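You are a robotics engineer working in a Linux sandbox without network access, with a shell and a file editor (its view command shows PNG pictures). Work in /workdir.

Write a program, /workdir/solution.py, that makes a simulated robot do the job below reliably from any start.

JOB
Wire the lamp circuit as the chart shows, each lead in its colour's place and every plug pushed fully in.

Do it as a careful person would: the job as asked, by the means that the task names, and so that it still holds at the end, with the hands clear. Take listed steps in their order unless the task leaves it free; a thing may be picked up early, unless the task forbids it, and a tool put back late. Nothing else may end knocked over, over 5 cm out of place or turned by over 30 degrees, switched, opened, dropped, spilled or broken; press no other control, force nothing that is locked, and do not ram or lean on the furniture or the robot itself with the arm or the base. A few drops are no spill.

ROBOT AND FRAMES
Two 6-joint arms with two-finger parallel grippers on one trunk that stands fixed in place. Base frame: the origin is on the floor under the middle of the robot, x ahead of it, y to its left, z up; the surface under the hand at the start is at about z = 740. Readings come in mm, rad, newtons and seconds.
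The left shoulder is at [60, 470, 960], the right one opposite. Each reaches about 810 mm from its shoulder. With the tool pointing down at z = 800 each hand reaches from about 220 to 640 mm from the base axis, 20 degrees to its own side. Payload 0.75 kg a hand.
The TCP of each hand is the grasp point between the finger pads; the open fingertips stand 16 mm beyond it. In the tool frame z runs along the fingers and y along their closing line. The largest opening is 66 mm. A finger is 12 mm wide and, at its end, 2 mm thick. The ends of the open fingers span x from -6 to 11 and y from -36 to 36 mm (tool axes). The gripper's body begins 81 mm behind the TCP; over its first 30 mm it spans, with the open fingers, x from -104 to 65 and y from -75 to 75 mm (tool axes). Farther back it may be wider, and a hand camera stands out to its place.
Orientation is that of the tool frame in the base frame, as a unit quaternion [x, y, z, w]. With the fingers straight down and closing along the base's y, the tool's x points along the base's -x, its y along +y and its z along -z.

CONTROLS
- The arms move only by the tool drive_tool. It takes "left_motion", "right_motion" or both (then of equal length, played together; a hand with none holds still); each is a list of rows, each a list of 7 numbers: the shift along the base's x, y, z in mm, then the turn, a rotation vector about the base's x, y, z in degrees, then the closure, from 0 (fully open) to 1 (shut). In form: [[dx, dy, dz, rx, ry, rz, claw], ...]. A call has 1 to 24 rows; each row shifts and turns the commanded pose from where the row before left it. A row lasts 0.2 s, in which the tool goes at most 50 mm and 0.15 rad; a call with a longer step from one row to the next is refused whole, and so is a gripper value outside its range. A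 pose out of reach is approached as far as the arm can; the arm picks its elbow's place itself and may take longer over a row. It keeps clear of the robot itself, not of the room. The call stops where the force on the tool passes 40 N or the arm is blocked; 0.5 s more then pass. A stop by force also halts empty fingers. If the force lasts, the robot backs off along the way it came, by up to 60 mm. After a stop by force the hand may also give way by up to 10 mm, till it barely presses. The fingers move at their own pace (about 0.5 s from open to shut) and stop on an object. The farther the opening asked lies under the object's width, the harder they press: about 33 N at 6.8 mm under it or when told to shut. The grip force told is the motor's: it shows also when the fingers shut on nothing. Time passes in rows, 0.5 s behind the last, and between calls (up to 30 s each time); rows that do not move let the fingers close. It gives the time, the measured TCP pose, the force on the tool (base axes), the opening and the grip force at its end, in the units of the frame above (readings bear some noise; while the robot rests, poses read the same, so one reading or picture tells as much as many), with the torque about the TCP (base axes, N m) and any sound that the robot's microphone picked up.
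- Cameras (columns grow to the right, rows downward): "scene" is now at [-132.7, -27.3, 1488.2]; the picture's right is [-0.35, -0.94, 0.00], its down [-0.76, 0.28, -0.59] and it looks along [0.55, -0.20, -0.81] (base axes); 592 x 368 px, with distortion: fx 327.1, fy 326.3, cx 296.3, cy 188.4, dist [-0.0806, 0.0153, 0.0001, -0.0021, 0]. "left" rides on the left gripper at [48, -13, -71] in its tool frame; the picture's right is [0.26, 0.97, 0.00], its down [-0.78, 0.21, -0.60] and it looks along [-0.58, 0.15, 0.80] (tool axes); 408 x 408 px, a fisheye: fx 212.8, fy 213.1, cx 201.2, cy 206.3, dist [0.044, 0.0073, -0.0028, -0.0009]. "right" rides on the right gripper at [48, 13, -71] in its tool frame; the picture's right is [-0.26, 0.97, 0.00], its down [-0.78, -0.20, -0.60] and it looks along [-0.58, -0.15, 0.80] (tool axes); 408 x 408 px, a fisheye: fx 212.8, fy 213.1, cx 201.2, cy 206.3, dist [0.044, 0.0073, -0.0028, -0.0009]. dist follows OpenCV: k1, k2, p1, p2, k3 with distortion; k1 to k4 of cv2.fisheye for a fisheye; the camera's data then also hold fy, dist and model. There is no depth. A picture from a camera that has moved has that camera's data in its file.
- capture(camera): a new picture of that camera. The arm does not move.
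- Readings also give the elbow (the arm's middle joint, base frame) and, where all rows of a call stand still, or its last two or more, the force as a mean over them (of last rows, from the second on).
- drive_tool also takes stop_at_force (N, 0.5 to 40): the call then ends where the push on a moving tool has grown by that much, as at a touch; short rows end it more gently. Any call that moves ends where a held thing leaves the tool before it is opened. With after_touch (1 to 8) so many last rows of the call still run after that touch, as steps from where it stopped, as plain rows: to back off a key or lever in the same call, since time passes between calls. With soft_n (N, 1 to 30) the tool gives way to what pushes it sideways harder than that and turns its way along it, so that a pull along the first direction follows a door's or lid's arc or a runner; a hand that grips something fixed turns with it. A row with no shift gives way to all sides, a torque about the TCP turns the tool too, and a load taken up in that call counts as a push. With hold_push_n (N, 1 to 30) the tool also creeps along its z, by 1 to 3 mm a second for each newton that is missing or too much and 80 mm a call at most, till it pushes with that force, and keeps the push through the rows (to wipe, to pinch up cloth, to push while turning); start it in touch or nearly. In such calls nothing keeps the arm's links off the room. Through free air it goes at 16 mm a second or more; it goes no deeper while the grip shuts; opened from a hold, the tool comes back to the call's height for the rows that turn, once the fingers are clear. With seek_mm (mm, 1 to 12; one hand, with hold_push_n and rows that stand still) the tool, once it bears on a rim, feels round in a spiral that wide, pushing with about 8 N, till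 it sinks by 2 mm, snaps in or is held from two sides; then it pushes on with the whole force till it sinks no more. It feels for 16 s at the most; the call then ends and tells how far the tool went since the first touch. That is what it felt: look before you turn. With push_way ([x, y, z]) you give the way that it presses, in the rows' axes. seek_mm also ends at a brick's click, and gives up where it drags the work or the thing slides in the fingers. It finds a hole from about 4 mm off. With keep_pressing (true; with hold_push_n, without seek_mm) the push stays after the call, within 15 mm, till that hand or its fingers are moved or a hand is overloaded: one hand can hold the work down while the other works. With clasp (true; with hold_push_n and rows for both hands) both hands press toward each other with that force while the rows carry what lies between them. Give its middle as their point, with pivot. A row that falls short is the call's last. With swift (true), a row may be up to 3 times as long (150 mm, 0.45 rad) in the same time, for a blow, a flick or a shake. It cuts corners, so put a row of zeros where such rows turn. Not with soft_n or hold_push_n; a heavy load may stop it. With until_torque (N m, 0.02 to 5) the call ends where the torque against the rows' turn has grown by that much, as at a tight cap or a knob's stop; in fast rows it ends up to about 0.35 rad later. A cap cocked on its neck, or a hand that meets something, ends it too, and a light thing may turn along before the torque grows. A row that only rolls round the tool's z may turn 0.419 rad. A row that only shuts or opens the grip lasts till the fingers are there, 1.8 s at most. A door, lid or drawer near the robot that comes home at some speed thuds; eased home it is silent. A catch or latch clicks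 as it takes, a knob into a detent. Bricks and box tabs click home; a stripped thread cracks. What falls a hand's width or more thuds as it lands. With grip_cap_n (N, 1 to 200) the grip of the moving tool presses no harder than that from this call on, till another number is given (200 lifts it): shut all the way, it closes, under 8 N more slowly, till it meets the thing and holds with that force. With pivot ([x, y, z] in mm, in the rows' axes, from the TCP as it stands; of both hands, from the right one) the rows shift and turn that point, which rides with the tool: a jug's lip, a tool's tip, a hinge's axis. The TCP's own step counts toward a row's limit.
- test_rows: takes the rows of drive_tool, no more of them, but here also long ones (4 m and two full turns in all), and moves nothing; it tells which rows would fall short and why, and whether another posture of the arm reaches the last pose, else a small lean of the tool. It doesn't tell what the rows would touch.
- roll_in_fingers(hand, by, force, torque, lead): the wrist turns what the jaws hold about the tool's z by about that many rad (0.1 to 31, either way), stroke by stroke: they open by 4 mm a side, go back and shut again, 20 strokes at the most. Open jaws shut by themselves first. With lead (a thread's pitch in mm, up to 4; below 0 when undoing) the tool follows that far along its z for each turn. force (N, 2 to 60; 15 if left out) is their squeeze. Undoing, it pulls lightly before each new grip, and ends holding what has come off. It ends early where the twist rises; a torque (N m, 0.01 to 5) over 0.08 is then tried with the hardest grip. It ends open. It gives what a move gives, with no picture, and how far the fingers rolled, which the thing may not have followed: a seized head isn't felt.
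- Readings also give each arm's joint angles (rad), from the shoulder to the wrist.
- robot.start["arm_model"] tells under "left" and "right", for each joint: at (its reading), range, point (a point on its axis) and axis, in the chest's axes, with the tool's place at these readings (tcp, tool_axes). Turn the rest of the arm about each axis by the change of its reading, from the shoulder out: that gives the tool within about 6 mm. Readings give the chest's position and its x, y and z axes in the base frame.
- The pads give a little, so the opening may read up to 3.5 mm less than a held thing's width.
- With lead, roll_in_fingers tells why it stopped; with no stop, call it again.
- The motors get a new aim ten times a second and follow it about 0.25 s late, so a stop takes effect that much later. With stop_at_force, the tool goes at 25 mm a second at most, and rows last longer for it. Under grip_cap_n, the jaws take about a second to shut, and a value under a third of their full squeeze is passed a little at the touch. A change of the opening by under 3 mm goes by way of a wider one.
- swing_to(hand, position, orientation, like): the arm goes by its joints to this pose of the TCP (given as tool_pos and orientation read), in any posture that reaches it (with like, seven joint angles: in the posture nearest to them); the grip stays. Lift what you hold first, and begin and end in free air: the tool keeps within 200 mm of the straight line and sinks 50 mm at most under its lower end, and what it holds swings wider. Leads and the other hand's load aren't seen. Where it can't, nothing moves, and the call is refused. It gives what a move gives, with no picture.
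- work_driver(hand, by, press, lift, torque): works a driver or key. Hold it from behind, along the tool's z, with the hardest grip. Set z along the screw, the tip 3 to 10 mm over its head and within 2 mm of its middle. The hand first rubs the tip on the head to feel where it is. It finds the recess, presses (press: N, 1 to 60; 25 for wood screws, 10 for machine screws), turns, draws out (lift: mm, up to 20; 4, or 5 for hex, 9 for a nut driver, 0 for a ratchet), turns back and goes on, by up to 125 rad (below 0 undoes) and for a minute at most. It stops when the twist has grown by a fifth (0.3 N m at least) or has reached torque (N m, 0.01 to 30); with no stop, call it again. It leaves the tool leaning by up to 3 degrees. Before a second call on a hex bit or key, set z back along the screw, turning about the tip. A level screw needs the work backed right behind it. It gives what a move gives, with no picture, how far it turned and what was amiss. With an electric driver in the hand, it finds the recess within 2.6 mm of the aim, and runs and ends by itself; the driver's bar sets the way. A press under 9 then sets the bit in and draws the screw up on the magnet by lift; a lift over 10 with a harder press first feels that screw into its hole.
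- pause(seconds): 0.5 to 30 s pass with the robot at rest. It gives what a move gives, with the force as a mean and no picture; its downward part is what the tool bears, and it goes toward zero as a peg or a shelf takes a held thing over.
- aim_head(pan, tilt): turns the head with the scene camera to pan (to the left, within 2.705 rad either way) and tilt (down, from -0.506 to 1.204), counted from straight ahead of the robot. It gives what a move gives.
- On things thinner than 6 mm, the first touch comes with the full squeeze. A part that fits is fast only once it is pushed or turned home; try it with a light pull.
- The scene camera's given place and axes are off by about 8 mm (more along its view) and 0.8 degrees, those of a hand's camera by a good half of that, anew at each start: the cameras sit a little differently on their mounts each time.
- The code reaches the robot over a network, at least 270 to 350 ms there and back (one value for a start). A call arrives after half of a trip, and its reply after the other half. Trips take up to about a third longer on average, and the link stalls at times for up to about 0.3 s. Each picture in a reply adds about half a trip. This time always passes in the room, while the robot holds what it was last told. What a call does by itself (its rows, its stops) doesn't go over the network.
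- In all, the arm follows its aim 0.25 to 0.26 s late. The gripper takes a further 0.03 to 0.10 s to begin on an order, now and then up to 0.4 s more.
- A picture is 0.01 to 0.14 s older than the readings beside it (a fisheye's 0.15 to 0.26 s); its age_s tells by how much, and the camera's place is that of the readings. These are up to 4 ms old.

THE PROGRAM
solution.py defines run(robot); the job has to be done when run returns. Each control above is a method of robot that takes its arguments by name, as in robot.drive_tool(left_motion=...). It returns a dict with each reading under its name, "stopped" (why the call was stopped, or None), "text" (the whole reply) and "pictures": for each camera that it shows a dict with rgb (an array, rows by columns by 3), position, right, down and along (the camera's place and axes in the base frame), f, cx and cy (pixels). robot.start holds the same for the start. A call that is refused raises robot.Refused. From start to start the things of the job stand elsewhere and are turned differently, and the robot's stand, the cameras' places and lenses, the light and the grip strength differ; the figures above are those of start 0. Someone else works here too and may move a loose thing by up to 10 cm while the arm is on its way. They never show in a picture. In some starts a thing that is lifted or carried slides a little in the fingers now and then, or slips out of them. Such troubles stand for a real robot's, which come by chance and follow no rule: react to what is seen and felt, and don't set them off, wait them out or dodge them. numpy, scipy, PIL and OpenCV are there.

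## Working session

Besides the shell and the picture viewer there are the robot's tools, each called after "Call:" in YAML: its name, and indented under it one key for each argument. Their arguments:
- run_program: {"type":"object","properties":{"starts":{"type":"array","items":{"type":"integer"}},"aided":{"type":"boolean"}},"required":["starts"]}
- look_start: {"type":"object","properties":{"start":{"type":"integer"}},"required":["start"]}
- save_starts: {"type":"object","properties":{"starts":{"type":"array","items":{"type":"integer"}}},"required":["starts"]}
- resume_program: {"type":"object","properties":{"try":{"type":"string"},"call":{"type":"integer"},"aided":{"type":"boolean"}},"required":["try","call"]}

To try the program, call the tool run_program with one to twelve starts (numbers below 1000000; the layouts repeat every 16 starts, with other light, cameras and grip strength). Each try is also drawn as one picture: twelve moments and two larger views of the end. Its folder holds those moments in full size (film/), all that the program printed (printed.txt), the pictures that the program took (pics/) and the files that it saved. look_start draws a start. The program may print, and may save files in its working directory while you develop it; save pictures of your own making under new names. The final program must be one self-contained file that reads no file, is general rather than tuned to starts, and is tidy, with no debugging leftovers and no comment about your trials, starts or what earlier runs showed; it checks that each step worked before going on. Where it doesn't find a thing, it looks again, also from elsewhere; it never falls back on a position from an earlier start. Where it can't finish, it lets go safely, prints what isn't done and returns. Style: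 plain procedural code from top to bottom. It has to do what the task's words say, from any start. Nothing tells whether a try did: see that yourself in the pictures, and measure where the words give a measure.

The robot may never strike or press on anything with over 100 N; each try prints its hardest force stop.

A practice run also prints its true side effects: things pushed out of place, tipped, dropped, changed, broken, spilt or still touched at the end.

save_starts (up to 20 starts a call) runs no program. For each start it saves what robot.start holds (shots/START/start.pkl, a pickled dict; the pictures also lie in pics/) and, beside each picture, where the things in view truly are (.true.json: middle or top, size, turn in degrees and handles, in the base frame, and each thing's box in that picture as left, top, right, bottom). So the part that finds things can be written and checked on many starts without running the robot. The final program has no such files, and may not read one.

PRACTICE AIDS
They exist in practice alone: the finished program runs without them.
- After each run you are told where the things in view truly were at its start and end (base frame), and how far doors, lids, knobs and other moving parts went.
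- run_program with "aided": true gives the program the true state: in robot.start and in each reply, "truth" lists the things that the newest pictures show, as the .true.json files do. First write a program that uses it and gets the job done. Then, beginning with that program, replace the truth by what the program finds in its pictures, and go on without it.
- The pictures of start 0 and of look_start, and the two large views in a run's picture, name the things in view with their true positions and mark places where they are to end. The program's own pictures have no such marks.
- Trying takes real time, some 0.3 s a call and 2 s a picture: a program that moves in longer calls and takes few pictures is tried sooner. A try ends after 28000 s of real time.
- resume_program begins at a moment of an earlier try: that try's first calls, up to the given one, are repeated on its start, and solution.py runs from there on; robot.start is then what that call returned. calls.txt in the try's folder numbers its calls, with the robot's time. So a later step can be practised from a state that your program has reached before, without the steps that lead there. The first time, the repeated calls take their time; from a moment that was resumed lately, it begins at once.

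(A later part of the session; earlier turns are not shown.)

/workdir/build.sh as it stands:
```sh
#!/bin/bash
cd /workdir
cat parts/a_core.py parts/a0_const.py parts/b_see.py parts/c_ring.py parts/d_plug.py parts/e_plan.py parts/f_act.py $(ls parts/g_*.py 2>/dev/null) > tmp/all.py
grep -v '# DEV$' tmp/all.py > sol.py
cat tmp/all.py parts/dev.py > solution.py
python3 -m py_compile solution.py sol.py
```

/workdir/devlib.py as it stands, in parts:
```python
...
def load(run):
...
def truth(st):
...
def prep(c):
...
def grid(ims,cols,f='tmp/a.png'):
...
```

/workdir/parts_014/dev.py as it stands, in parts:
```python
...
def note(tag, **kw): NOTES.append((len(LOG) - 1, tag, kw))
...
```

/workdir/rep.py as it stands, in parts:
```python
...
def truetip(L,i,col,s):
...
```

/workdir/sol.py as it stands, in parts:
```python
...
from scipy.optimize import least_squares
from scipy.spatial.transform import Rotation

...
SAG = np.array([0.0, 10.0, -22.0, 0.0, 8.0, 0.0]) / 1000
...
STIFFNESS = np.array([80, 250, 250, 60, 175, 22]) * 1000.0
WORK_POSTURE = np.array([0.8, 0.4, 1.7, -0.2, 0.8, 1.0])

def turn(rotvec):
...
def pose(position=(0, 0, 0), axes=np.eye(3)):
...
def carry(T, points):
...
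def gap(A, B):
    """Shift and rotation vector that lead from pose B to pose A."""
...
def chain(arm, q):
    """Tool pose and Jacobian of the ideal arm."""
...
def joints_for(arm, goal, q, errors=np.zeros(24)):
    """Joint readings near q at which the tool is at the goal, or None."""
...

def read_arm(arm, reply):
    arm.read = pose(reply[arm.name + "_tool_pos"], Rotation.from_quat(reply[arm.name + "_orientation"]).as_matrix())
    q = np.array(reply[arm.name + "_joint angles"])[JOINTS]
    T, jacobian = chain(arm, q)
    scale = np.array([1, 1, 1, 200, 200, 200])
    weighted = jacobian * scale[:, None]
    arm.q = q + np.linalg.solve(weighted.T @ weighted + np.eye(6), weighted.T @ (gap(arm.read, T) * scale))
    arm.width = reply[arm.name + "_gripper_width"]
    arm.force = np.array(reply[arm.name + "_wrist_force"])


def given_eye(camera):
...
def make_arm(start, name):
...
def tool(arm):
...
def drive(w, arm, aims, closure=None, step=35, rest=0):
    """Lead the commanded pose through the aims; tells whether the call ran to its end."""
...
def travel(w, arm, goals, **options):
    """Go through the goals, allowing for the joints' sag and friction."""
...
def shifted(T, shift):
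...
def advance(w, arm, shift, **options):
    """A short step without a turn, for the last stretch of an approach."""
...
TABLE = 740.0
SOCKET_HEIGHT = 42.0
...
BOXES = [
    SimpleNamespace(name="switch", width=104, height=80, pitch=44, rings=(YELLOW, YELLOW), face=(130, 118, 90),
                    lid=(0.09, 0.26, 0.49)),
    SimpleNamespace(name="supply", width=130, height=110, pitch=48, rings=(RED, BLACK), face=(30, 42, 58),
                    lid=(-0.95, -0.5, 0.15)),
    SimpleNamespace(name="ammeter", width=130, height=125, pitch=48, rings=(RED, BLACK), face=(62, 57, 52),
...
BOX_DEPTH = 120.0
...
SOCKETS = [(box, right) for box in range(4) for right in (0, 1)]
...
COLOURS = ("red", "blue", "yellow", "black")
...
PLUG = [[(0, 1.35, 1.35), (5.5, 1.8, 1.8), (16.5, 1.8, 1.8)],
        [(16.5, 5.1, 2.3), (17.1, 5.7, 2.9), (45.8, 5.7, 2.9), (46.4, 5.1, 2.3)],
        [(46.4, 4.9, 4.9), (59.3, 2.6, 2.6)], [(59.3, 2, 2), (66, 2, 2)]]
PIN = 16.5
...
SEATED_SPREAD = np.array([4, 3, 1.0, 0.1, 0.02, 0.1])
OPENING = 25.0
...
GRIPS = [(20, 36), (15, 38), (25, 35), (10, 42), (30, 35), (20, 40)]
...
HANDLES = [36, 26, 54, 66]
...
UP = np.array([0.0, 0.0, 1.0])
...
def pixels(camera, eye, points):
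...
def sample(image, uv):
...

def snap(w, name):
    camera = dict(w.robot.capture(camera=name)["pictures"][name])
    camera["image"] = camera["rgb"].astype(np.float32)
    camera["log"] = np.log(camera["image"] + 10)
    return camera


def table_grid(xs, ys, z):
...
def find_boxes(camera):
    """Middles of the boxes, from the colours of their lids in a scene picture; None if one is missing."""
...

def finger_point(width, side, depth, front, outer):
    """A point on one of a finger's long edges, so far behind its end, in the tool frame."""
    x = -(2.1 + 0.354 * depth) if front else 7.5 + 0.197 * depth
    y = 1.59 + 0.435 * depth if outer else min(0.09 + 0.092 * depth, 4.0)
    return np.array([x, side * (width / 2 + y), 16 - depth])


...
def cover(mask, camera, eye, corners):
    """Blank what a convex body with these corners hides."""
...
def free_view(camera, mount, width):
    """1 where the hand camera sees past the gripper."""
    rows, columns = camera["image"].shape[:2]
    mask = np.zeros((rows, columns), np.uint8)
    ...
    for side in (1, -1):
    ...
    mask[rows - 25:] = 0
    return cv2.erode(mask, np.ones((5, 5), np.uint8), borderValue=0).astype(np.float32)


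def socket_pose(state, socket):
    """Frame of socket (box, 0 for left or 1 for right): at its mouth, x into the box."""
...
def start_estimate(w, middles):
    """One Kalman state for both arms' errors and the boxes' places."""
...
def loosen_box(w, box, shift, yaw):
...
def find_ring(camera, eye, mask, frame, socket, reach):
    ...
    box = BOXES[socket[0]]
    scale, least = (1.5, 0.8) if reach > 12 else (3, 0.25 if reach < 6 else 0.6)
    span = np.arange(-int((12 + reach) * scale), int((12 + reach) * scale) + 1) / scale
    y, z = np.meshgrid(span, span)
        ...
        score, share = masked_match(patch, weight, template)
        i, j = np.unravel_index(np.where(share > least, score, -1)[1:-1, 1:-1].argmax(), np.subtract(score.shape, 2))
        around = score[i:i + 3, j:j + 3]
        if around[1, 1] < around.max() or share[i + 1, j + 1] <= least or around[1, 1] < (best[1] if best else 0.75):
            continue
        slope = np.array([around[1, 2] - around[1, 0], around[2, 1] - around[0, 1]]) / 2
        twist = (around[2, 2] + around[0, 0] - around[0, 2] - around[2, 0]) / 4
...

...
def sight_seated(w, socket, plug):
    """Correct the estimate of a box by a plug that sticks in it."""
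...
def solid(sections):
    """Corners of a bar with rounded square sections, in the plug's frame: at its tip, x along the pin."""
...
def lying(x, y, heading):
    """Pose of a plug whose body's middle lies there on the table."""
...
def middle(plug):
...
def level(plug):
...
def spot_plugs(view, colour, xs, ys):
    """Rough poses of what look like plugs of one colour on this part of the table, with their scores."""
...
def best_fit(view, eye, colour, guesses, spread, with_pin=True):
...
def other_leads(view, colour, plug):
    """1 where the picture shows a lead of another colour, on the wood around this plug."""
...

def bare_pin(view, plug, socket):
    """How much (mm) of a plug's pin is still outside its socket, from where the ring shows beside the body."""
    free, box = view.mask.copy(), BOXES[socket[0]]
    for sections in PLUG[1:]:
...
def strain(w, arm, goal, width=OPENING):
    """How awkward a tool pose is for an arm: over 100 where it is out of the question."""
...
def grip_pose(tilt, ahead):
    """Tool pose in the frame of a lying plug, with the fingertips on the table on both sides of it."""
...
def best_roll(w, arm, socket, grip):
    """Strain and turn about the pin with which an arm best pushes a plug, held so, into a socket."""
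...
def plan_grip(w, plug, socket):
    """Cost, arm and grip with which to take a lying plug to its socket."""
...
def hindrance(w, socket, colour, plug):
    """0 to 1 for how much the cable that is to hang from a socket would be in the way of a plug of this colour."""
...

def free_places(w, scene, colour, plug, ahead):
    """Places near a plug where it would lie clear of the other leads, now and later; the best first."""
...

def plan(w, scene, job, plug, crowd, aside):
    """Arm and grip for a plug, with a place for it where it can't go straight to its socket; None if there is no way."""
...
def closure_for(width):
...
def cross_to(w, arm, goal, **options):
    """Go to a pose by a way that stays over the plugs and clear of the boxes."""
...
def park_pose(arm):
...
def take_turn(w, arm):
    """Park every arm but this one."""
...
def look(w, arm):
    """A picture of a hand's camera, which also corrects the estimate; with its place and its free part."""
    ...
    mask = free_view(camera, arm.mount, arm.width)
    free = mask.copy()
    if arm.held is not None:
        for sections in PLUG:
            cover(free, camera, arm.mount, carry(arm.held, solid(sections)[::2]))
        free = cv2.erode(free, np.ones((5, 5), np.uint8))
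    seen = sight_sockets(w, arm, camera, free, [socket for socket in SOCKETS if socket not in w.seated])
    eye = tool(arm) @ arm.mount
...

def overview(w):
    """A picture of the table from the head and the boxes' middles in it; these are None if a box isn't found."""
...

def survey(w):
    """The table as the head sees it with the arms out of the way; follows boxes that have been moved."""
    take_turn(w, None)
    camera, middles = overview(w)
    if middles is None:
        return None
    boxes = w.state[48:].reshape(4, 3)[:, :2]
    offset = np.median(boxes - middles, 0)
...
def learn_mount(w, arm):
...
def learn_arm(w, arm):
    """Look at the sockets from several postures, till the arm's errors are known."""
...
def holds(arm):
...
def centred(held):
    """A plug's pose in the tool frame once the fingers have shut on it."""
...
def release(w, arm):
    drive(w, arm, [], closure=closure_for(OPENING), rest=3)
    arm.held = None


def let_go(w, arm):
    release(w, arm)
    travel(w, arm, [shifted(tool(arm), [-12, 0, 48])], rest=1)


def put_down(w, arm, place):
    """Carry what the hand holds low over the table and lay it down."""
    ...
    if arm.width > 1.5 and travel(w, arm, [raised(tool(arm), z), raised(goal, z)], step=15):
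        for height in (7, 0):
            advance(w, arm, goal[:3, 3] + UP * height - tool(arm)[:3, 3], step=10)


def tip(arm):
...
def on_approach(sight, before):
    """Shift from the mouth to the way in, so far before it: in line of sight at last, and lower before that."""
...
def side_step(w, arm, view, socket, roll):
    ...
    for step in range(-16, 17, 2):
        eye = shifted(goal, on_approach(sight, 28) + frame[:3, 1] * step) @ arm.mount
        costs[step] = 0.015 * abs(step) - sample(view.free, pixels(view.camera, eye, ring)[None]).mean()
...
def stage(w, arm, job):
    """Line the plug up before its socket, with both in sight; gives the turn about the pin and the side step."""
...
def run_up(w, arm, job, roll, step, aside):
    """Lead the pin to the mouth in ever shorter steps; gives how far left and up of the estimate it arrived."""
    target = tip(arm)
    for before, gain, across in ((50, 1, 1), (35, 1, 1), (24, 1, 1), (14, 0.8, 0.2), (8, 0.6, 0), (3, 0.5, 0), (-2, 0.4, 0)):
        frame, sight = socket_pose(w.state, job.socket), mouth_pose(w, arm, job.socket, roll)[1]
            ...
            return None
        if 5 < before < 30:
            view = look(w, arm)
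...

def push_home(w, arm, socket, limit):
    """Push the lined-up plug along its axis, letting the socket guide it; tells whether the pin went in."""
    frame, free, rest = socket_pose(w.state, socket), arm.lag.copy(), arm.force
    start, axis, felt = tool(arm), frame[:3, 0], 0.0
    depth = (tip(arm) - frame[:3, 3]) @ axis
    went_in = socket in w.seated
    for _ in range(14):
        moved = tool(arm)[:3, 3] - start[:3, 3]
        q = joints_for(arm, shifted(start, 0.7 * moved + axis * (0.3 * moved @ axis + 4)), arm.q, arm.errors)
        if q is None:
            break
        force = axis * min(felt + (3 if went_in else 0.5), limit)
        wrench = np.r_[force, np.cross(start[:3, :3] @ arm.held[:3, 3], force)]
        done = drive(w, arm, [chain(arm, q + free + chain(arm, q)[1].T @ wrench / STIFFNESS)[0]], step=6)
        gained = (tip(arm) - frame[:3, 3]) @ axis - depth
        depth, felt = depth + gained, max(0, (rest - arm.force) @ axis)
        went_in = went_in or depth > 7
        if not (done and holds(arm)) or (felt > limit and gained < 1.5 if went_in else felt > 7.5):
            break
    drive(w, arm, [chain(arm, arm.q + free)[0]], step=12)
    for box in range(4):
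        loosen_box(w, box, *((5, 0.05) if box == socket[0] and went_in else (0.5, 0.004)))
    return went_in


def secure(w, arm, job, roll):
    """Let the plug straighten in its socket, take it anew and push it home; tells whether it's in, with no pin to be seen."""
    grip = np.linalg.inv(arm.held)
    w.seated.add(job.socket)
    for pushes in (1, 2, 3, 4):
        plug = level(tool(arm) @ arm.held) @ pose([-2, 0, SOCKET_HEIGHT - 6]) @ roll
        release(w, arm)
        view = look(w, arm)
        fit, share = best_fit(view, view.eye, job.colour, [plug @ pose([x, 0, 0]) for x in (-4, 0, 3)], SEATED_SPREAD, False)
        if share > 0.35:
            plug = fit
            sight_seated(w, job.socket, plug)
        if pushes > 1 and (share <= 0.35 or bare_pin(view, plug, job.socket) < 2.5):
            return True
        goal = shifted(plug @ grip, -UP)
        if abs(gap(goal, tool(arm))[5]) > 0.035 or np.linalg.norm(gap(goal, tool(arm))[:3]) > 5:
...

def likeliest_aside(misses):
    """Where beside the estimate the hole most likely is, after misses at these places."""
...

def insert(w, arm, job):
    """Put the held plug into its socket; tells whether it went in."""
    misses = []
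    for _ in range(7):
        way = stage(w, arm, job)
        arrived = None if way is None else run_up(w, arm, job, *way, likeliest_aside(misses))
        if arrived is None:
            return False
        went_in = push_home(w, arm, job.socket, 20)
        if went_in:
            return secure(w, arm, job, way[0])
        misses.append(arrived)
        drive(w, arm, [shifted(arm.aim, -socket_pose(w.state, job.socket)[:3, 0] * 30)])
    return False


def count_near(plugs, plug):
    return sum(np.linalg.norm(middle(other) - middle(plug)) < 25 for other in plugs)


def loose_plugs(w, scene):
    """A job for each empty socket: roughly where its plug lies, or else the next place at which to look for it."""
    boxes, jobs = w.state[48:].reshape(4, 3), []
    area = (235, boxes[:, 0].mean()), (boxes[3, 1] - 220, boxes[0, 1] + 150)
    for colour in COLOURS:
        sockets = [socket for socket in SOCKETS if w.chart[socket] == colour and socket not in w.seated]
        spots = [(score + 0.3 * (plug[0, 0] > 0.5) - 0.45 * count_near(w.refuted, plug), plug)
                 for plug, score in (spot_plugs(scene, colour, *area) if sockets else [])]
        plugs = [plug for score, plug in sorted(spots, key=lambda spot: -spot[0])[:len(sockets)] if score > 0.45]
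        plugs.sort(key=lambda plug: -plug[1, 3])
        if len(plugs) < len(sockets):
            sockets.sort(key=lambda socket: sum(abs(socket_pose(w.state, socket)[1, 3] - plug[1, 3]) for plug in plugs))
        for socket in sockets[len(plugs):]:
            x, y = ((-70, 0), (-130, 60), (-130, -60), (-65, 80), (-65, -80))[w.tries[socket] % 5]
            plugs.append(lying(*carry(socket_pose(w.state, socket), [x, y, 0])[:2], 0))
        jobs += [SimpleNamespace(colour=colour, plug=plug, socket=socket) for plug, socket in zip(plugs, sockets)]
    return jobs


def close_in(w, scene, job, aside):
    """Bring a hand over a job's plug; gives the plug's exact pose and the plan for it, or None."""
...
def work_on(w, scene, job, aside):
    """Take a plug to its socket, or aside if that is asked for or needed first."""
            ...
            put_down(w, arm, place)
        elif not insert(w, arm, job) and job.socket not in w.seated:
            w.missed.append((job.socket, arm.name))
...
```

```bash
cd /workdir; cat > an29.py <<'E'
from rep import *
for run in sorted(glob.glob('runs/015_*')+glob.glob('runs/014_*')):
    L,N=pickle.load(open(run+'/log.pkl','rb'))
    st=L[0][2];arms={a:make_arm(st,a) for a in('left','right')};out=[]
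    P={i:k for i,t,k in N if t=='push'}
    for i,(m,kw,r) in enumerate(L):
        if m!='drive_tool' or isinstance(r,str):continue
        for a,arm in arms.items():
            if a+'_motion' in kw:
                T=arm.aim;q0=arm.q;read_arm(arm,r)
                for row in kw[a+'_motion']:T=pose(T[:3,3]+row[:3],turn(np.radians(row[3:6]))@T[:3,:3])
                arm.aim=arm.read if r['stopped'] else T
                if 'heard' in r:
                    q=joints_for(arm,T,arm.q);out.append('%.3f/%.0f'%(abs(q-arm.q)[0],P[i-1]['felt'] if i-1 in P else -1))
    print(run[5:],' '.join(out))
E
python3 an29.py; python3 rep.py 015_start15 10 | grep -E 'push|seat|regrip|poke|way|stage' | tail -48 | cut -c1-110
```

```text
014_start0 0.044/8 0.050/7 0.052/8 0.053/12 0.051/13 0.036/8
014_start1 0.045/10 0.061/7 0.060/9 0.079/15 0.065/13 0.055/9 0.058/7
014_start14 0.060/11 0.074/10 0.036/11 0.045/10 0.035/12 0.097/20 0.082/11
014_start15 0.085/10 0.056/11 0.099/21 0.063/11 0.073/15 0.048/20 0.021/12
014_start5 0.033/9 0.058/12 0.068/8 0.060/10 0.019/10 0.034/6 0.050/8 0.067/8
014_start6 0.045/7 0.042/10 0.030/11 0.044/7 0.035/9 0.076/12 0.081/8 0.099/10
015_start0 0.062/13 0.063/10 0.054/9 0.049/11 0.033/8 0.075/7 0.112/19 0.042/13
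015_start1 0.033/6 0.043/7 0.064/8 0.056/8 0.047/16 0.057/10 0.100/13 0.063/9
015_start15 0.092/21 0.211/10 0.233/10 0.051/9 0.216/7 0.205/8
015_start2 0.041/8 0.038/4 0.049/8 0.059/19 0.045/8 0.064/9 0.071/8
015_start3 0.063/11 0.114/19 0.037/5 0.033/10 0.067/14 0.027/10 0.049/6
015_start4 0.055/11 0.061/9 0.036/6 0.031/8 0.045/10 0.041/14 0.050/8 0.129/24
015_start6 0.053/7 0.046/9 0.034/9 0.034/7 0.033/10 0.070/10 0.066/10 0.091/10
015_start7 0.043/6 0.118/17 0.065/13 0.028/7 0.035/7 0.066/11 0.078/9 0.034/12
 push d5.3 f0.0 [3.9, -0.2, -0.1] [0.2, 0.3, 0.0] 
 push d6.3 f1.6 [4.9, 0.2, -0.5] [-1.6, -0.4, -1.4] 
 push d6.7 f1.8 [5.3, 0.2, -0.8] [-1.8, 1.1, -1.5] 
 push d7.1 f1.4 [5.7, 0.3, -1.0] [-1.4, 1.4, -1.0] 
 push d8.6 f0.8 [7.1, 0.7, -1.5] [-0.8, 4.1, -3.2] 
 push d9.2 f2.1 [7.7, 0.6, -1.7] [-2.1, 1.1, -1.6] 
 push d10.2 f2.4 [8.7, 0.6, -1.4] [-2.4, 3.8, -2.0] 
 push d10.6 f3.0 [9.1, 0.5, -1.4] [-3.0, 3.0, -1.9] 
 push d10.7 f3.8 [9.2, 0.4, -1.5] [-3.8, 2.8, -2.3] 
 push d10.9 f3.4 [9.4, 0.5, -1.5] [-3.4, 4.2, -3.1] 
 push d11.0 f4.8 [9.5, 0.5, -1.5] [-4.8, 3.0, -2.8] 
 push d11.3 f2.3 [9.8, 0.5, -1.6] [-2.3, 6.5, -5.0] 
 push d11.7 f3.9 [10.3, 0.3, -1.5] [-3.9, 2.4, -2.3] 
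 push d12.9 f1.7 [11.4, 0.4, -1.5] [-1.7, 5.4, -3.5] 
  poke 521 {'at': [-0.78, -0.7], 'went_in': np.True_}
 seat 0.62 bare 9.0 [430.4, -135.6, 779.1, -0.1] [0.7, -4.3, -2.0, 10.7, -3.0, 1.7]
 regrip [2.5, -0.1, -1.1, 10.7, -3.0, 1.6]
 push d15.2 f5.2 [0.3, 0.1, -0.0] [-5.2, -0.9, 1.2] 
 push d17.1 f6.7 [2.1, -0.0, 0.2] [-6.7, 3.5, -3.5] 
 push d17.2 f8.5 [2.2, 0.1, 0.3] [-8.5, 4.0, -5.0] 
 push d19.7 f2.2 [4.6, 0.9, 1.0] [-2.2, 9.7, -5.0] 
 push d19.7 f4.1 [4.8, 0.9, 1.2] [-4.1, 2.8, -3.3] 
 push d19.8 f6.2 [4.9, 0.9, 1.3] [-6.2, 2.8, -3.6] 
 push d20.0 f7.1 [5.1, 1.1, 1.2] [-7.1, 4.3, -4.0] 
 push d20.0 f5.8 [5.1, 1.2, 0.8] [-5.8, 5.5, -4.9] 
 push d20.1 f5.0 [5.2, 1.2, 0.8] [-5.0, 4.8, -4.2] 
 push d20.2 f6.8 [5.3, 1.2, 0.8] [-6.8, 2.9, -2.6] 
 push d20.3 f8.3 [5.4, 1.3, 0.8] [-8.3, 3.0, -3.4] 
 push d21.3 f3.8 [6.3, 1.3, 1.0] [-3.8, 9.6, -3.5] 
 push d21.5 f5.0 [6.5, 1.1, 1.1] [-5.0, 3.5, -3.1] 
 push d21.5 f6.9 [6.5, 1.2, 1.1] [-6.9, 3.9, -4.5] 
 seat 0.65 bare 3.0 [436.9, -133.3, 780.4, -1.4] [2.9, -1.6, -3.3, 3.1, -2.6, 2.3]
 regrip [-0.7, 0.1, -3.8, -1.0, 0.1, -0.0]
 push d17.7 f6.3 [0.1, 0.3, 0.0] [-6.3, -0.8, 1.3] 
 push d19.7 f3.0 [2.0, 1.0, 0.2] [-2.8, 8.0, -2.5] 
 push d19.7 f6.1 [2.0, 0.9, 0.3] [-6.1, 0.5, -2.1] 
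 push d20.1 f3.4 [2.4, 1.0, 0.3] [-3.2, 8.4, 0.6] 
 push d20.2 f2.7 [2.5, 1.0, 0.2] [-2.6, 5.1, 2.3] 
 push d20.2 f6.7 [2.5, 0.9, 0.3] [-6.7, -1.0, -0.1] 
 push d20.3 f4.3 [2.6, 0.9, 0.6] [-4.1, 8.0, -0.6] 
 push d20.3 f8.1 [2.6, 0.9, 0.6] [-8.1, 0.5, 0.0] 
 push d20.3 f6.6 [2.6, 1.0, 0.6] [-6.5, 6.1, -2.1] 
 push d20.4 f3.8 [2.7, 0.9, 0.6] [-3.7, 6.6, -1.0] 
 push d20.4 f6.7 [2.7, 0.9, 0.6] [-6.6, 3.4, 1.9] 
 push d20.5 f4.0 [2.8, 0.9, 0.6] [-3.9, 6.8, 1.3] 
 push d20.8 f6.4 [3.1, 0.8, 0.5] [-6.3, 3.1, 0.8] 
 push d20.8 f4.8 [3.1, 0.9, 0.5] [-4.6, 7.4, 1.3] 
 seat 0.57 bare -0.5 [439.2, -133.7, 781.2, -1.9] [0.5, -2.8, -4.9, 8.1, 0.4, 0.5]
```

```bash
cd /workdir; cat > an30.py <<'E'
from rep import *
for st in (0,2,9):print([(t['name'],t['centre'],t.get('size'),t.get('yaw')) for t in truth(st) if 'plug' not in t['name'] and 'lead' not in t['name']])
ims=[]
for run in ('015_start2','015_start3','015_start15','012_start9','014_start14','012_start12'):
    L,N=load('runs/'+run)
    cam=[r['pictures']['scene'] for m,kw,r in L if m=='capture' and kw['camera']=='scene'][0]
    ims.append(cam['rgb'][:250,100:492])
grid([cv2.resize(i,None,fx=1.5,fy=1.5,interpolation=cv2.INTER_CUBIC) for i in ims],3)
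E
python3 an30.py
```

```text
[('battery supply', [493.0, 55.0, 795.0], [130.0, 120.0, 110.0], -92.0), ('switch box', [500.0, 197.0, 780.0], [104.0, 120.0, 80.0], -90.0), ('ammeter', [500.0, -100.0, 802.0], [130.0, 120.0, 125.0], -90.0), ('lamp box', [500.0, -242.0, 800.0], [104.0, 120.0, 120.0], -90.0)]
[('switch box', [590.0, 254.0, 780.0], [104.0, 120.0, 80.0], -87.0), ('battery supply', [600.0, 105.0, 795.0], [130.0, 120.0, 110.0], -90.0), ('ammeter', [600.0, -50.0, 802.0], [130.0, 120.0, 125.0], -90.0), ('lamp box', [592.0, -190.0, 800.0], [104.0, 120.0, 120.0], -91.0)]
[('ammeter', [493.0, 51.0, 802.0], [130.0, 120.0, 125.0], -92.0), ('lamp box', [495.0, -90.0, 800.0], [104.0, 120.0, 120.0], -95.0), ('battery supply', [500.0, 205.0, 795.0], [130.0, 120.0, 110.0], -90.0), ('switch box', [500.0, 347.0, 780.0], [104.0, 120.0, 80.0], -90.0)]
```

View /workdir/tmp/a.png

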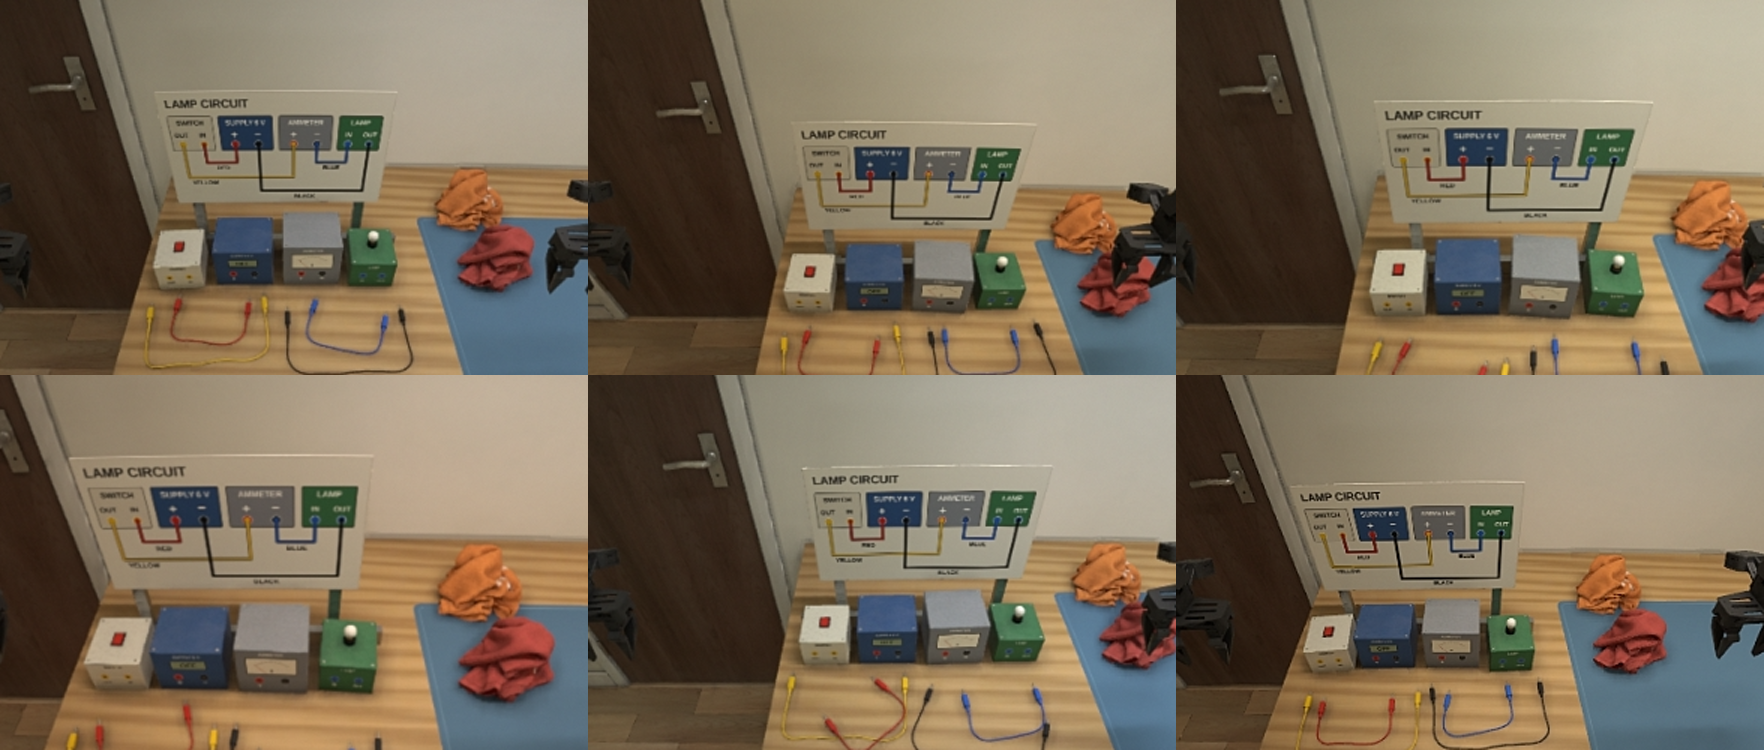

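```bash
cd /workdir; cp -r parts parts_015; python3 - <<'E'
import re
p='parts/b_see.py';s=open(p).read()
s=s.replace('''def finger_point(''','''def read_chart(camera, middles):
    """The colour for each socket, from the eight wires that leave the terminals on the chart; None if unclear."""
    x, y = middles.mean(0)
    ys, zs = np.meshgrid(y - np.arange(-330, 330, 1.5), TABLE + np.arange(120, 420, 2))
    chart = sample(camera["log"], pixels(camera, given_eye(camera), np.stack([0 * ys + x + 85, ys, zs], -1)))
    paper = cv2.morphologyEx(chart, cv2.MORPH_CLOSE, np.ones((1, 15), np.uint8))
    white = paper.min(2) > np.median(paper.min(2)) - 0.25
    ink = cv2.blur(paper - chart, (5, 3))
    upright = cv2.erode(ink.max(2) * white, np.ones((5, 1), np.uint8))
    inks = np.array([INKS[colour] / np.linalg.norm(INKS[colour]) for colour in COLOURS])
    readings = []
    for row, line in zip(ink, upright):
        colours = tuple(COLOURS[(inks @ row[i]).argmax()] for i in find_peaks(line, prominence=0.2, distance=12)[0])
        if sorted(colours) == sorted(COLOURS * 2):
            readings.append(colours)
    best = max(readings, key=readings.count, default=None)
    return dict(zip(SOCKETS, best)) if readings.count(best) >= 3 else None


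def finger_point(''',1)
s=s.replace("else min(0.09 + 0.092 * depth, 4.0)","else 0.09 + 0.092 * depth")
s=s.replace("return cv2.erode(mask, np.ones((5, 5), np.uint8), borderValue=0)","return cv2.erode(mask, np.ones((5, 5), np.uint8), borderValue=0)")
s=s.replace("def snap(w, name)","def picture(w, name)")
open(p,'w').write(s)
p='parts/a_core.py';s=open(p).read()
s=s.replace("from scipy.spatial","from scipy.signal import find_peaks\nfrom scipy.spatial")
open(p,'w').write(s)
p='parts/a0_const.py';s=open(p).read()
s=re.sub(r'LEADS = .*\n','''# How much of the red, green and blue light each of the chart's inks takes from the paper.
INKS = {"red": (0.3, 1, 1), "blue": (1, 0.65, 0.2), "yellow": (0.1, 0.3, 1), "black": (1, 1, 1)}
''',s)
open(p,'w').write(s)
E
sed -i 's/snap(w, /picture(w, /g' parts/f_act.py; ./build.sh; cat > an31.py <<'E'
from rep import *
import sol,inspect,collections
src=inspect.getsource(sol.read_chart).replace('    best = max','    return readings,ink,upright\n    best = max').replace('def read_chart','def rc');exec(src)
cams=[]
import os
if os.path.exists('tmp/overviews.pkl'):cams=pickle.load(open('tmp/overviews.pkl','rb'))
have={c[0] for c in cams}
for run in sorted(glob.glob('runs/01[2-9]_*')+glob.glob('runs/0[2-9]*')):
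    if run in have or not os.path.exists(run+'/log.pkl'):continue
    L,N=pickle.load(open(run+'/log.pkl','rb'))
    cam=[r['pictures']['scene'] for m,kw,r in L if m=='capture' and kw['camera']=='scene'][0];cam['rgb']=cv2.imdecode(cam['rgb'],1);cams.append((run,cam))
pickle.dump(cams,open('tmp/overviews.pkl','wb'))
ims=[];out=[];dirs=collections.defaultdict(list)
for run,cam in cams:
    prep(cam);m=find_boxes(cam);R,ink,up=rc(cam,m)
    out.append('%s:%s'%(run[5:].replace('start',''),'+'.join('%s%d'%('' if k==('yellow','red','red','black','yellow','blue','blue','black') else 'WRONG',v) for k,v in collections.Counter(R).items())))
    ims.append(np.uint8(np.clip(np.vstack([255-ink[::-1]*250,np.dstack([up[::-1]*400]*3)]),0,255)))
    for row,line in zip(ink,up):
        pk=find_peaks(line, prominence=0.2, distance=12)[0]
        if len(pk)==8:
            for i,c in zip(pk,('yellow','red','red','black','yellow','blue','blue','black')):dirs[c].append(np.r_[row[i]/row[i].max(),line[i]])
print(' '.join(out));grid(ims[::5],3)
for c,v in dirs.items():print(c,np.percentile(v,[10,50,90],axis=0).round(2).tolist())
E
python3 an31.py
```

```text
012_0: 012_1: 012_11: 012_12: 012_13: 012_14: 012_2: 012_3: 012_4: 012_6: 012_7:3 012_9:3 013_0:4 013_15: 013_5: 014_0:5 014_1: 014_14: 014_15: 014_5: 014_6: 015_0:4 015_1: 015_15: 015_2: 015_3: 015_4: 015_6: 015_7:3
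yellow [[0.25, 0.39, 1.0, 0.49], [0.29, 0.44, 1.0, 0.59], [0.34, 0.48, 1.0, 0.73]]
red [[0.39, 0.85, 1.0, 0.66], [0.44, 0.89, 1.0, 0.84], [0.52, 0.93, 1.0, 1.08]]
black [[0.8, 0.84, 1.0, 0.78], [0.86, 0.89, 1.0, 1.01], [0.94, 0.94, 1.0, 1.4]]
blue [[1.0, 0.8, 0.5, 0.55], [1.0, 0.84, 0.55, 0.72], [1.0, 0.88, 0.63, 0.92]]
```

View /workdir/tmp/a.png

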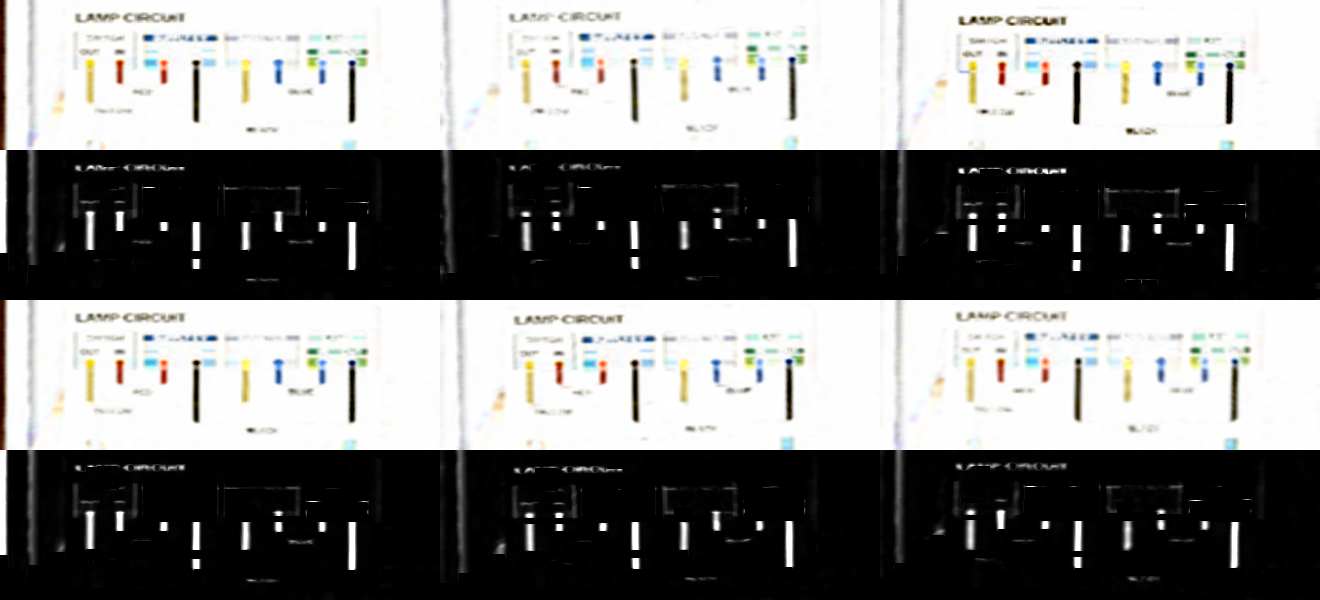

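```bash
cd /workdir; sed -i 's/y - np.arange(-330, 330, 1.5)/y - np.arange(-245, 245, 1.5)/; s/np.ones((5, 1), np.uint8))$/np.ones((3, 1), np.uint8))/; s/prominence=0.2, distance=12/prominence=0.3, distance=12/' parts/b_see.py
sed -i 's/^INKS = .*/INKS = {"red": (0.45, 0.9, 1), "blue": (1, 0.85, 0.55), "yellow": (0.3, 0.45, 1), "black": (0.87, 0.9, 1)}/' parts/a0_const.py; ./build.sh; python3 an31.py
```

```text
012_0:10 012_1:8 012_11:10 012_12:10 012_13:9 012_14:8 012_2:8 012_3:10 012_4:8 012_6:9 012_7:9 012_9:10 013_0:11 013_15:8 013_5:10 014_0:11 014_1:8 014_14:8 014_15:9 014_5:9 014_6:9 015_0:11 015_1:8 015_15:9 015_2:10 015_3:9 015_4:7 015_6:9 015_7:9
yellow [[0.24, 0.37, 1.0, 0.52], [0.28, 0.43, 1.0, 0.64], [0.33, 0.47, 1.0, 0.75]]
red [[0.39, 0.85, 1.0, 0.73], [0.43, 0.89, 1.0, 0.93], [0.5, 0.92, 1.0, 1.15]]
black [[0.8, 0.84, 1.0, 0.85], [0.85, 0.88, 1.0, 1.15], [0.93, 0.94, 1.0, 1.47]]
blue [[1.0, 0.8, 0.49, 0.63], [1.0, 0.84, 0.55, 0.8], [1.0, 0.87, 0.62, 0.97]]
```

```bash
cd /workdir; python3 - <<'E'
import re
def sub(p,a,b,n=1):
    s=open(p).read();assert a in s,(p,a);open(p,'w').write(s.replace(a,b,n))
def between(p,a,b,new):
    s=open(p).read();i=s.index(a);j=s.index(b,i) if b else len(s);open(p,'w').write(s[:i]+new+s[j:])
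A='parts/a_core.py'
sub(A,'''        read_arm(arm, reply)
        if reply["stopped"]''','''        read_arm(arm, reply)
        w.snapped = w.snapped or "snap" in reply["text"]
        if reply["stopped"]''')
sub(A,'WORK_POSTURE =','MOST_LEAD = 0.11\nWORK_POSTURE =')
C='parts/c_ring.py'
sub(C,'''    scale, least = (1.5, 0.8) if reach > 12 else (3, 0.25 if reach < 6 else 0.6)
''','''    scale, ample, least = (1.5, 0.8, 0.45) if reach > 12 else (3, 0.6, 0.35) if reach > 6 else (3, 0.25, 0.25)
''')
sub(C,'''        i, j = np.unravel_index(np.where(share > least, score, -1)[1:-1, 1:-1].argmax(), np.subtract(score.shape, 2))
        around = score[i:i + 3, j:j + 3]
        if around[1, 1] < around.max() or share[i + 1, j + 1] <= least or around[1, 1] < (best[1] if best else 0.75):
            continue
''','''        merit = np.where(share > least, score - 0.4 * np.maximum(ample - share, 0), -1)[1:-1, 1:-1]
        i, j = np.unravel_index(merit.argmax(), merit.shape)
        around = score[i:i + 3, j:j + 3]
        if merit[i, j] < 0.75 or around[1, 1] < around.max() or best and around[1, 1] < best[1]:
            continue
''')
D='parts/d_plug.py'
between(D,'\n\ndef bare_pin',None,'')
E_='parts/e_plan.py'
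between(E_,'def free_places','def plan(','''def free_places(w, scene, job, plug, ahead):
    """Places near a plug and towards its socket where it would lie clear of other leads, now and later, with their costs."""
    others = other_leads(scene, job.colour, plug)
    mouths = np.array([socket_pose(w.state, socket)[:2, 3] for socket in SOCKETS])
    around, options = table_grid(np.arange(-66, 0, 2), np.arange(-30, 31, 2), -3), []
    for x, y, _ in table_grid(np.arange(-96, 97, 8), np.arange(-72, 73, 8), 0).reshape(-1, 3) + middle(plug):
        place, face = lying(x, y, 0), mouths[np.abs(mouths[:, 1] - y).argmin(), 0]
        distance = np.linalg.norm(middle(place) - middle(plug))
        if 295 < x < face - 54 and mouths[-1, 1] - 60 < y < mouths[0, 1] + 40 and distance > 15:
            way = np.linspace(carry(plug, [-ahead, 0, -3]), carry(place, [-ahead, 0, -3]), 50)[None, 8:]
            cost = (25 * sample(others, pixels(scene.camera, scene.eye, carry(place, around))).mean()
                    + 0.7 * sample(others, pixels(scene.camera, scene.eye, way)).max()
                    + distance / 200 + abs(y - mouths[SOCKETS.index(job.socket), 1]) / 100
                    + 2 * max(hindrance(w, socket, job.colour, place) for socket in SOCKETS))
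            options.append((cost, place))
    return sorted(options, key=lambda option: option[0])


def plan_move(w, scene, job, plug, crowd):
    """Arm, grip and place with which to move a plug to where it is easier to take; None if there are none."""
    for handle in np.argsort(crowd + 0.003 * np.arange(len(HANDLES))):
        grips = [(arm, grip_pose(tilt, HANDLES[handle]), abs(tilt - 20) / 15 + 0.5 * arm.parked)
                 for arm in w.arms for tilt in (20, 5, 32, 45)]
        grips = [(cost + strain(w, arm, plug @ grip), arm, grip) for arm, grip, cost in grips]
        grips = [option for option in grips if option[0] < 100]
        for _, place in free_places(w, scene, job, plug, HANDLES[handle])[:20] if grips else []:
            options = [(cost + strain(w, arm, place @ grip), arm, grip) for cost, arm, grip in grips]
            cost, arm, grip = min(options, key=lambda option: option[0])
            if cost < 100 and plan_grip(w, place, job.socket)[0] < 100:
                return arm, grip, place
    return None


''')
F='parts/f_act.py'
sub(F,'''    free = mask.copy()
    if arm.held is not None:
        for sections in PLUG:
            cover(free, camera, arm.mount, carry(arm.held, solid(sections)[::2]))
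        free = cv2.erode(free, np.ones((5, 5), np.uint8))
''','''    free = np.ones_like(mask)
    for sections in PLUG if arm.held is not None else []:
        cover(free, camera, arm.mount, carry(arm.held, solid(sections)[::2]))
    free = mask * cv2.erode(free, np.ones((5, 5), np.uint8))
''')
between(F,'def overview(','def survey(','''def overview(w, with_chart):
    """A picture of the table from the head, the boxes' middles in it and what the chart shows; None if they aren't made out."""
    for pan, tilt in ((0, 0.85), (0.2, 0.95), (-0.2, 0.75), (0.1, 0.6)):
        w.robot.aim_head(pan=pan, tilt=tilt)
        camera = picture(w, "scene")
        middles = find_boxes(camera)
        chart = read_chart(camera, middles) if with_chart and middles is not None else None
        if chart or middles is not None and not with_chart:
            return SimpleNamespace(camera=camera, middles=middles, chart=chart)
    return None


''')
sub(F,'''    camera, middles = overview(w)
    if middles is None:
        return None
    boxes =''','''    seen = overview(w, False)
    if seen is None:
        return None
    camera, middles = seen.camera, seen.middles
    boxes =''')
sub(F,'''    arm.held = None


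def let_go''','''    arm.held = None
    # The robot drops the command of a hand that it finds blocked, and doesn't always say so.
    if np.linalg.norm(gap(arm.aim, arm.read)[:3]) > 45:
        arm.aim = chain(arm, arm.q + SAG)[0]


def let_go''')
sub(F,'''        for height in (7, 0):
            advance(w, arm, goal[:3, 3] + UP * height - tool(arm)[:3, 3], step=10)
''','''        for height in (7, 0, 0):
            if tool(arm)[2, 3] > goal[2, 3] + height + 2:
                advance(w, arm, goal[:3, 3] + UP * height - tool(arm)[:3, 3], step=10)
''')
sub(F,'on_approach(sight, 28) + frame','on_approach(sight, 35) + frame')
sub(F,'((50, 1, 1), (35, 1, 1), (24, 1, 1), (14, 0.8, 0.2), (8, 0.6, 0), (3, 0.5, 0), (-2, 0.4, 0))','((50, 1, 1), (35, 1, 1), (24, 1, 0.55), (14, 0.8, 0.1), (8, 0.6, 0), (3, 0.5, 0), (-2, 0.4, 0))')
sub(F,'if 5 < before < 30:','if 5 < before < 40:')
between(F,'def push_home(','def likeliest_aside','''def push_home(w, arm, socket, limit):
    """Push the lined-up plug along its axis, letting the socket guide it, till it snaps home; tells whether the pin went in."""
    frame, free, rest = socket_pose(w.state, socket), arm.lag.copy(), arm.force
    start, axis, felt = tool(arm), frame[:3, 0], 0.0
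    depth = (tip(arm) - frame[:3, 3]) @ axis
    went_in, w.snapped = socket in w.seated, False
    for _ in range(14):
        moved = tool(arm)[:3, 3] - start[:3, 3]
        q = joints_for(arm, shifted(start, 0.7 * moved + axis * (0.3 * moved @ axis + 4)), arm.q, arm.errors)
        if q is None:
            break
        force = axis * min(felt + (3 if went_in else 0.5), limit)
        wrench = np.r_[force, np.cross(start[:3, :3] @ arm.held[:3, 3], force)]
        lead = q - arm.q + chain(arm, q)[1].T @ wrench / STIFFNESS
        share = min(1, MOST_LEAD / np.abs(lead + free).max())
        done = drive(w, arm, [chain(arm, arm.q + free + share * lead)[0]], step=6)
        gained = (tip(arm) - frame[:3, 3]) @ axis - depth
        depth, felt = depth + gained, max(0, (rest - arm.force) @ axis)
        went_in = went_in or depth > 7 or w.snapped
        note('push', depth=depth, felt=felt, side=tool(arm)[:3, 3] - start[:3, 3], f=arm.force - rest)  # DEV
        stuck = (felt > limit or share < 1) and gained < 1.5 if went_in else felt > 7.5
        if w.snapped or stuck or not (done and holds(arm)):
            break
    drive(w, arm, [chain(arm, arm.q + free)[0]], step=12)
    for box in range(4):
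        loosen_box(w, box, *((5, 0.05) if box == socket[0] and went_in else (0.5, 0.004)))
    if went_in:
        w.seated.add(socket)
    if w.snapped:
        w.home.add(socket)
    return went_in


def push_again(w, arm, socket, roll):
    """Let a plug that is partly in straighten, take it anew and push it on; tells whether the fingers found it."""
    grip = np.linalg.inv(arm.held)
    plug = level(tool(arm) @ arm.held) @ pose([-2, 0, SOCKET_HEIGHT - 6]) @ roll
    release(w, arm)
    view = look(w, arm)
    fit, share = best_fit(view, view.eye, w.chart[socket], [plug @ pose([x, 0, 0]) for x in (-4, 0, 3)], SEATED_SPREAD, False)
    note('seat', share=share, plug=fit, guess=plug, bare=0, off=gap(tool(arm), fit @ grip))  # DEV
    if share > 0.35:
        plug = fit
        sight_seated(w, socket, plug)
    goal = shifted(plug @ grip, -UP)
    if abs(gap(goal, tool(arm))[5]) > 0.035 or np.linalg.norm(gap(goal, tool(arm))[:3]) > 5:
        travel(w, arm, [goal], rest=1)
    for _ in range(2):
        across = (np.linalg.inv(tool(arm)) @ goal)[1, 3]
        if abs(across) > 1:
            advance(w, arm, tool(arm)[:3, 1] * across)
    note('regrip', off=gap(tool(arm), goal))  # DEV
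    arm.held = centred(np.linalg.inv(tool(arm)) @ plug)
    drive(w, arm, [], closure=1, rest=4)
    return arm.width > 9 and push_home(w, arm, socket, 23)


def secure(w, arm, socket, roll):
    """Push a plug again till it snaps home, three times at most; tells whether it was still there."""
    return all(socket in w.home or push_again(w, arm, socket, roll) for _ in range(3))


def come_back(w, socket):
    """Go back to a plug that hasn't snapped home, with the other hand if that suits."""
    grip = grip_pose(*GRIPS[0])
    options = [(*best_roll(w, arm, socket, grip), arm) for arm in w.arms]
    _, roll, arm = min(options, key=lambda option: option[0] + 2 * w.missed.count((socket, option[2].name)))
    note('plan', colour=w.chart[socket], socket=socket, plug=np.eye(4), aside=False)  # DEV
    note('aim', arm=arm.name, way=None, plug=np.eye(4))  # DEV
    w.missed.append((socket, arm.name))
    goal = socket_pose(w.state, socket) @ pose([PIN - 4, 0, 0]) @ roll @ grip
    take_turn(w, arm)
    if cross_to(w, arm, shifted(goal, [-12, 0, 48]), closure=closure_for(OPENING), rest=1):
        travel(w, arm, [goal], step=15, rest=1)
        arm.held = np.linalg.inv(grip)
        if not secure(w, arm, socket, roll):
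            w.seated.remove(socket)
        let_go(w, arm)
    note('result', result='back' + '?' * (socket not in w.home))  # DEV


''')
between(F,'def insert(','def count_near','''def insert(w, arm, job):
    """Put the held plug into its socket."""
    misses = []
    for _ in range(8):
        way, aside = stage(w, arm, job), likeliest_aside(misses)
        arrived = None if way is None else run_up(w, arm, job, *way, aside)
        if arrived is None:
            return
        went_in = np.linalg.norm(arrived - aside) < 2.5 and push_home(w, arm, job.socket, 20)
        note('poke', at=arrived, went_in=went_in)  # DEV
        if went_in:
            secure(w, arm, job.socket, way[0])
            return
        misses.append(arrived)
        drive(w, arm, [shifted(arm.aim, -socket_pose(w.state, job.socket)[:3, 0] * 30)])


''')
sub(F,'''                 for plug, score in (spot_plugs(scene, colour, *area) if sockets else [])]
''','''                 for plug, score in (spot_plugs(scene, colour, *area) if sockets else [])
                 if 265 < middle(plug)[0] < boxes[:, 0].mean() - BOX_DEPTH / 2]
''')
between(F,'''        elif not insert(w, arm, job)''',None,'''        else:
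            insert(w, arm, job)
            if job.socket not in w.home:
                result = 'missed' if job.socket not in w.seated else 'short'  # DEV
                w.missed.append((job.socket, arm.name))
            if job.socket not in w.seated and arm.width > 9:
                put_down(w, arm, level(plug))
    let_go(w, arm)
    look(w, arm)  # DEV
    note('result', result=result)  # DEV


def next_plug(w, scene):
    """Plug in the plug whose cable will be least in the others' way, or first move aside one that it would cover."""
    jobs = loose_plugs(w, scene)
    hindered = np.array([[hindrance(w, job.socket, other.colour, other.plug) for other in jobs] for job in jobs])
    first = np.argmin(hindered.sum(1) + [0.3 * w.tries[job.socket] for job in jobs])
    moves = [(cost, job) for job, worst in zip(jobs, hindered.max(0))
             if min(worst, hindered[first].max()) > 0.5 and w.cleared.count(job.socket) < 2
             for cost, _ in free_places(w, scene, job, job.plug, HANDLES[0])[:1]]
    if moves:
        job = min(moves, key=lambda move: move[0])[1]
        w.cleared.append(job.socket)
        work_on(w, scene, job, True)
    else:
        w.tries[jobs[first].socket] += 1
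        work_on(w, scene, jobs[first], w.tries[jobs[first].socket] % 3 == 0)


def wire_up(w):
    for arm in w.arms:
        arm.parked = travel(w, arm, [park_pose(arm)])
    seen = overview(w, True)
    if seen is None:
        print("Not done: the boxes and their chart were not made out.")
        return
    w.chart = seen.chart
    start_estimate(w, seen.middles)
    for arm in w.arms[::-1]:
        take_turn(w, arm)
        if not (learn_mount(w, arm) and learn_arm(w, arm)):
            print("Not done: the %s hand could not be calibrated." % arm.name)
            return
    for _ in range(24):
        scene = survey(w) if len(w.home) < len(SOCKETS) else None
        short = [socket for socket in w.seated - w.home if w.tries[socket] < 5]
        if scene and short:
            w.tries[short[0]] += 1
            come_back(w, short[0])
        elif scene and len(w.seated) < len(SOCKETS):
            next_plug(w, scene)
        else:
            break
    for socket in SOCKETS:
        if socket not in w.home:
            print("Not done: the %s plug is not fully in the %s." % (w.chart[socket], BOXES[socket[0]].name))


def run(robot):
    w = SimpleNamespace(robot=robot, arms=[make_arm(robot.start, name) for name in ("left", "right")], snapped=False,
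                        seated=set(), home=set(), refuted=[], missed=[], cleared=[], tries=dict.fromkeys(SOCKETS, 0))
    wire_up(w)
    take_turn(w, None)
    survey(w)  # DEV
''')
E
./build.sh; grep -n "doubtful\|LEADS\|bare_pin\|snap(" sol.py
cat > res.py <<'E'
from rep import *
for run in sys.argv[1:]:
    L,N=load('runs/'+run);n=-1;out=[];mv=0
    for i,t,k in N:
        if t=='plan':n+=1;p=(n,i,k['colour'],k['socket']);pk=0;arm='-';seat=0;asd='*'*k['aside']
        if t=='aim':arm=k['arm'][0]
        if t=='poke':pk+=1
        if t=='survey':mv=max(mv,np.linalg.norm(k['moved'],axis=1).max())
        if t=='seat':seat+=1
        if t=='result':
            tt=truetip(L,i,*p[2:]);g='' if tt is None or k['result'] not in('in','short','back','back?') or 16.5-tt[0][0]<1.1 else ' gap%.0f'%(16.5-tt[0][0])
            out.append('%d:%d %s%d%d%s%s %s%s%s%s'%(p[0],p[1],p[2][:3],*p[3],arm,asd,k['result'],'(%d)'%pk if pk>1 else '','+'*seat,g))
    print(run,len(L),'mv%.0f'%mv,'snaps',sum('heard' in r and 'snap' in r['heard'] for m,kw,r in L if isinstance(r,dict)),{r['heard'] for m,kw,r in L if isinstance(r,dict) and 'heard' in r}-{'snap'} or '',' | '.join(out))
E
```

```text
(no output)
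```

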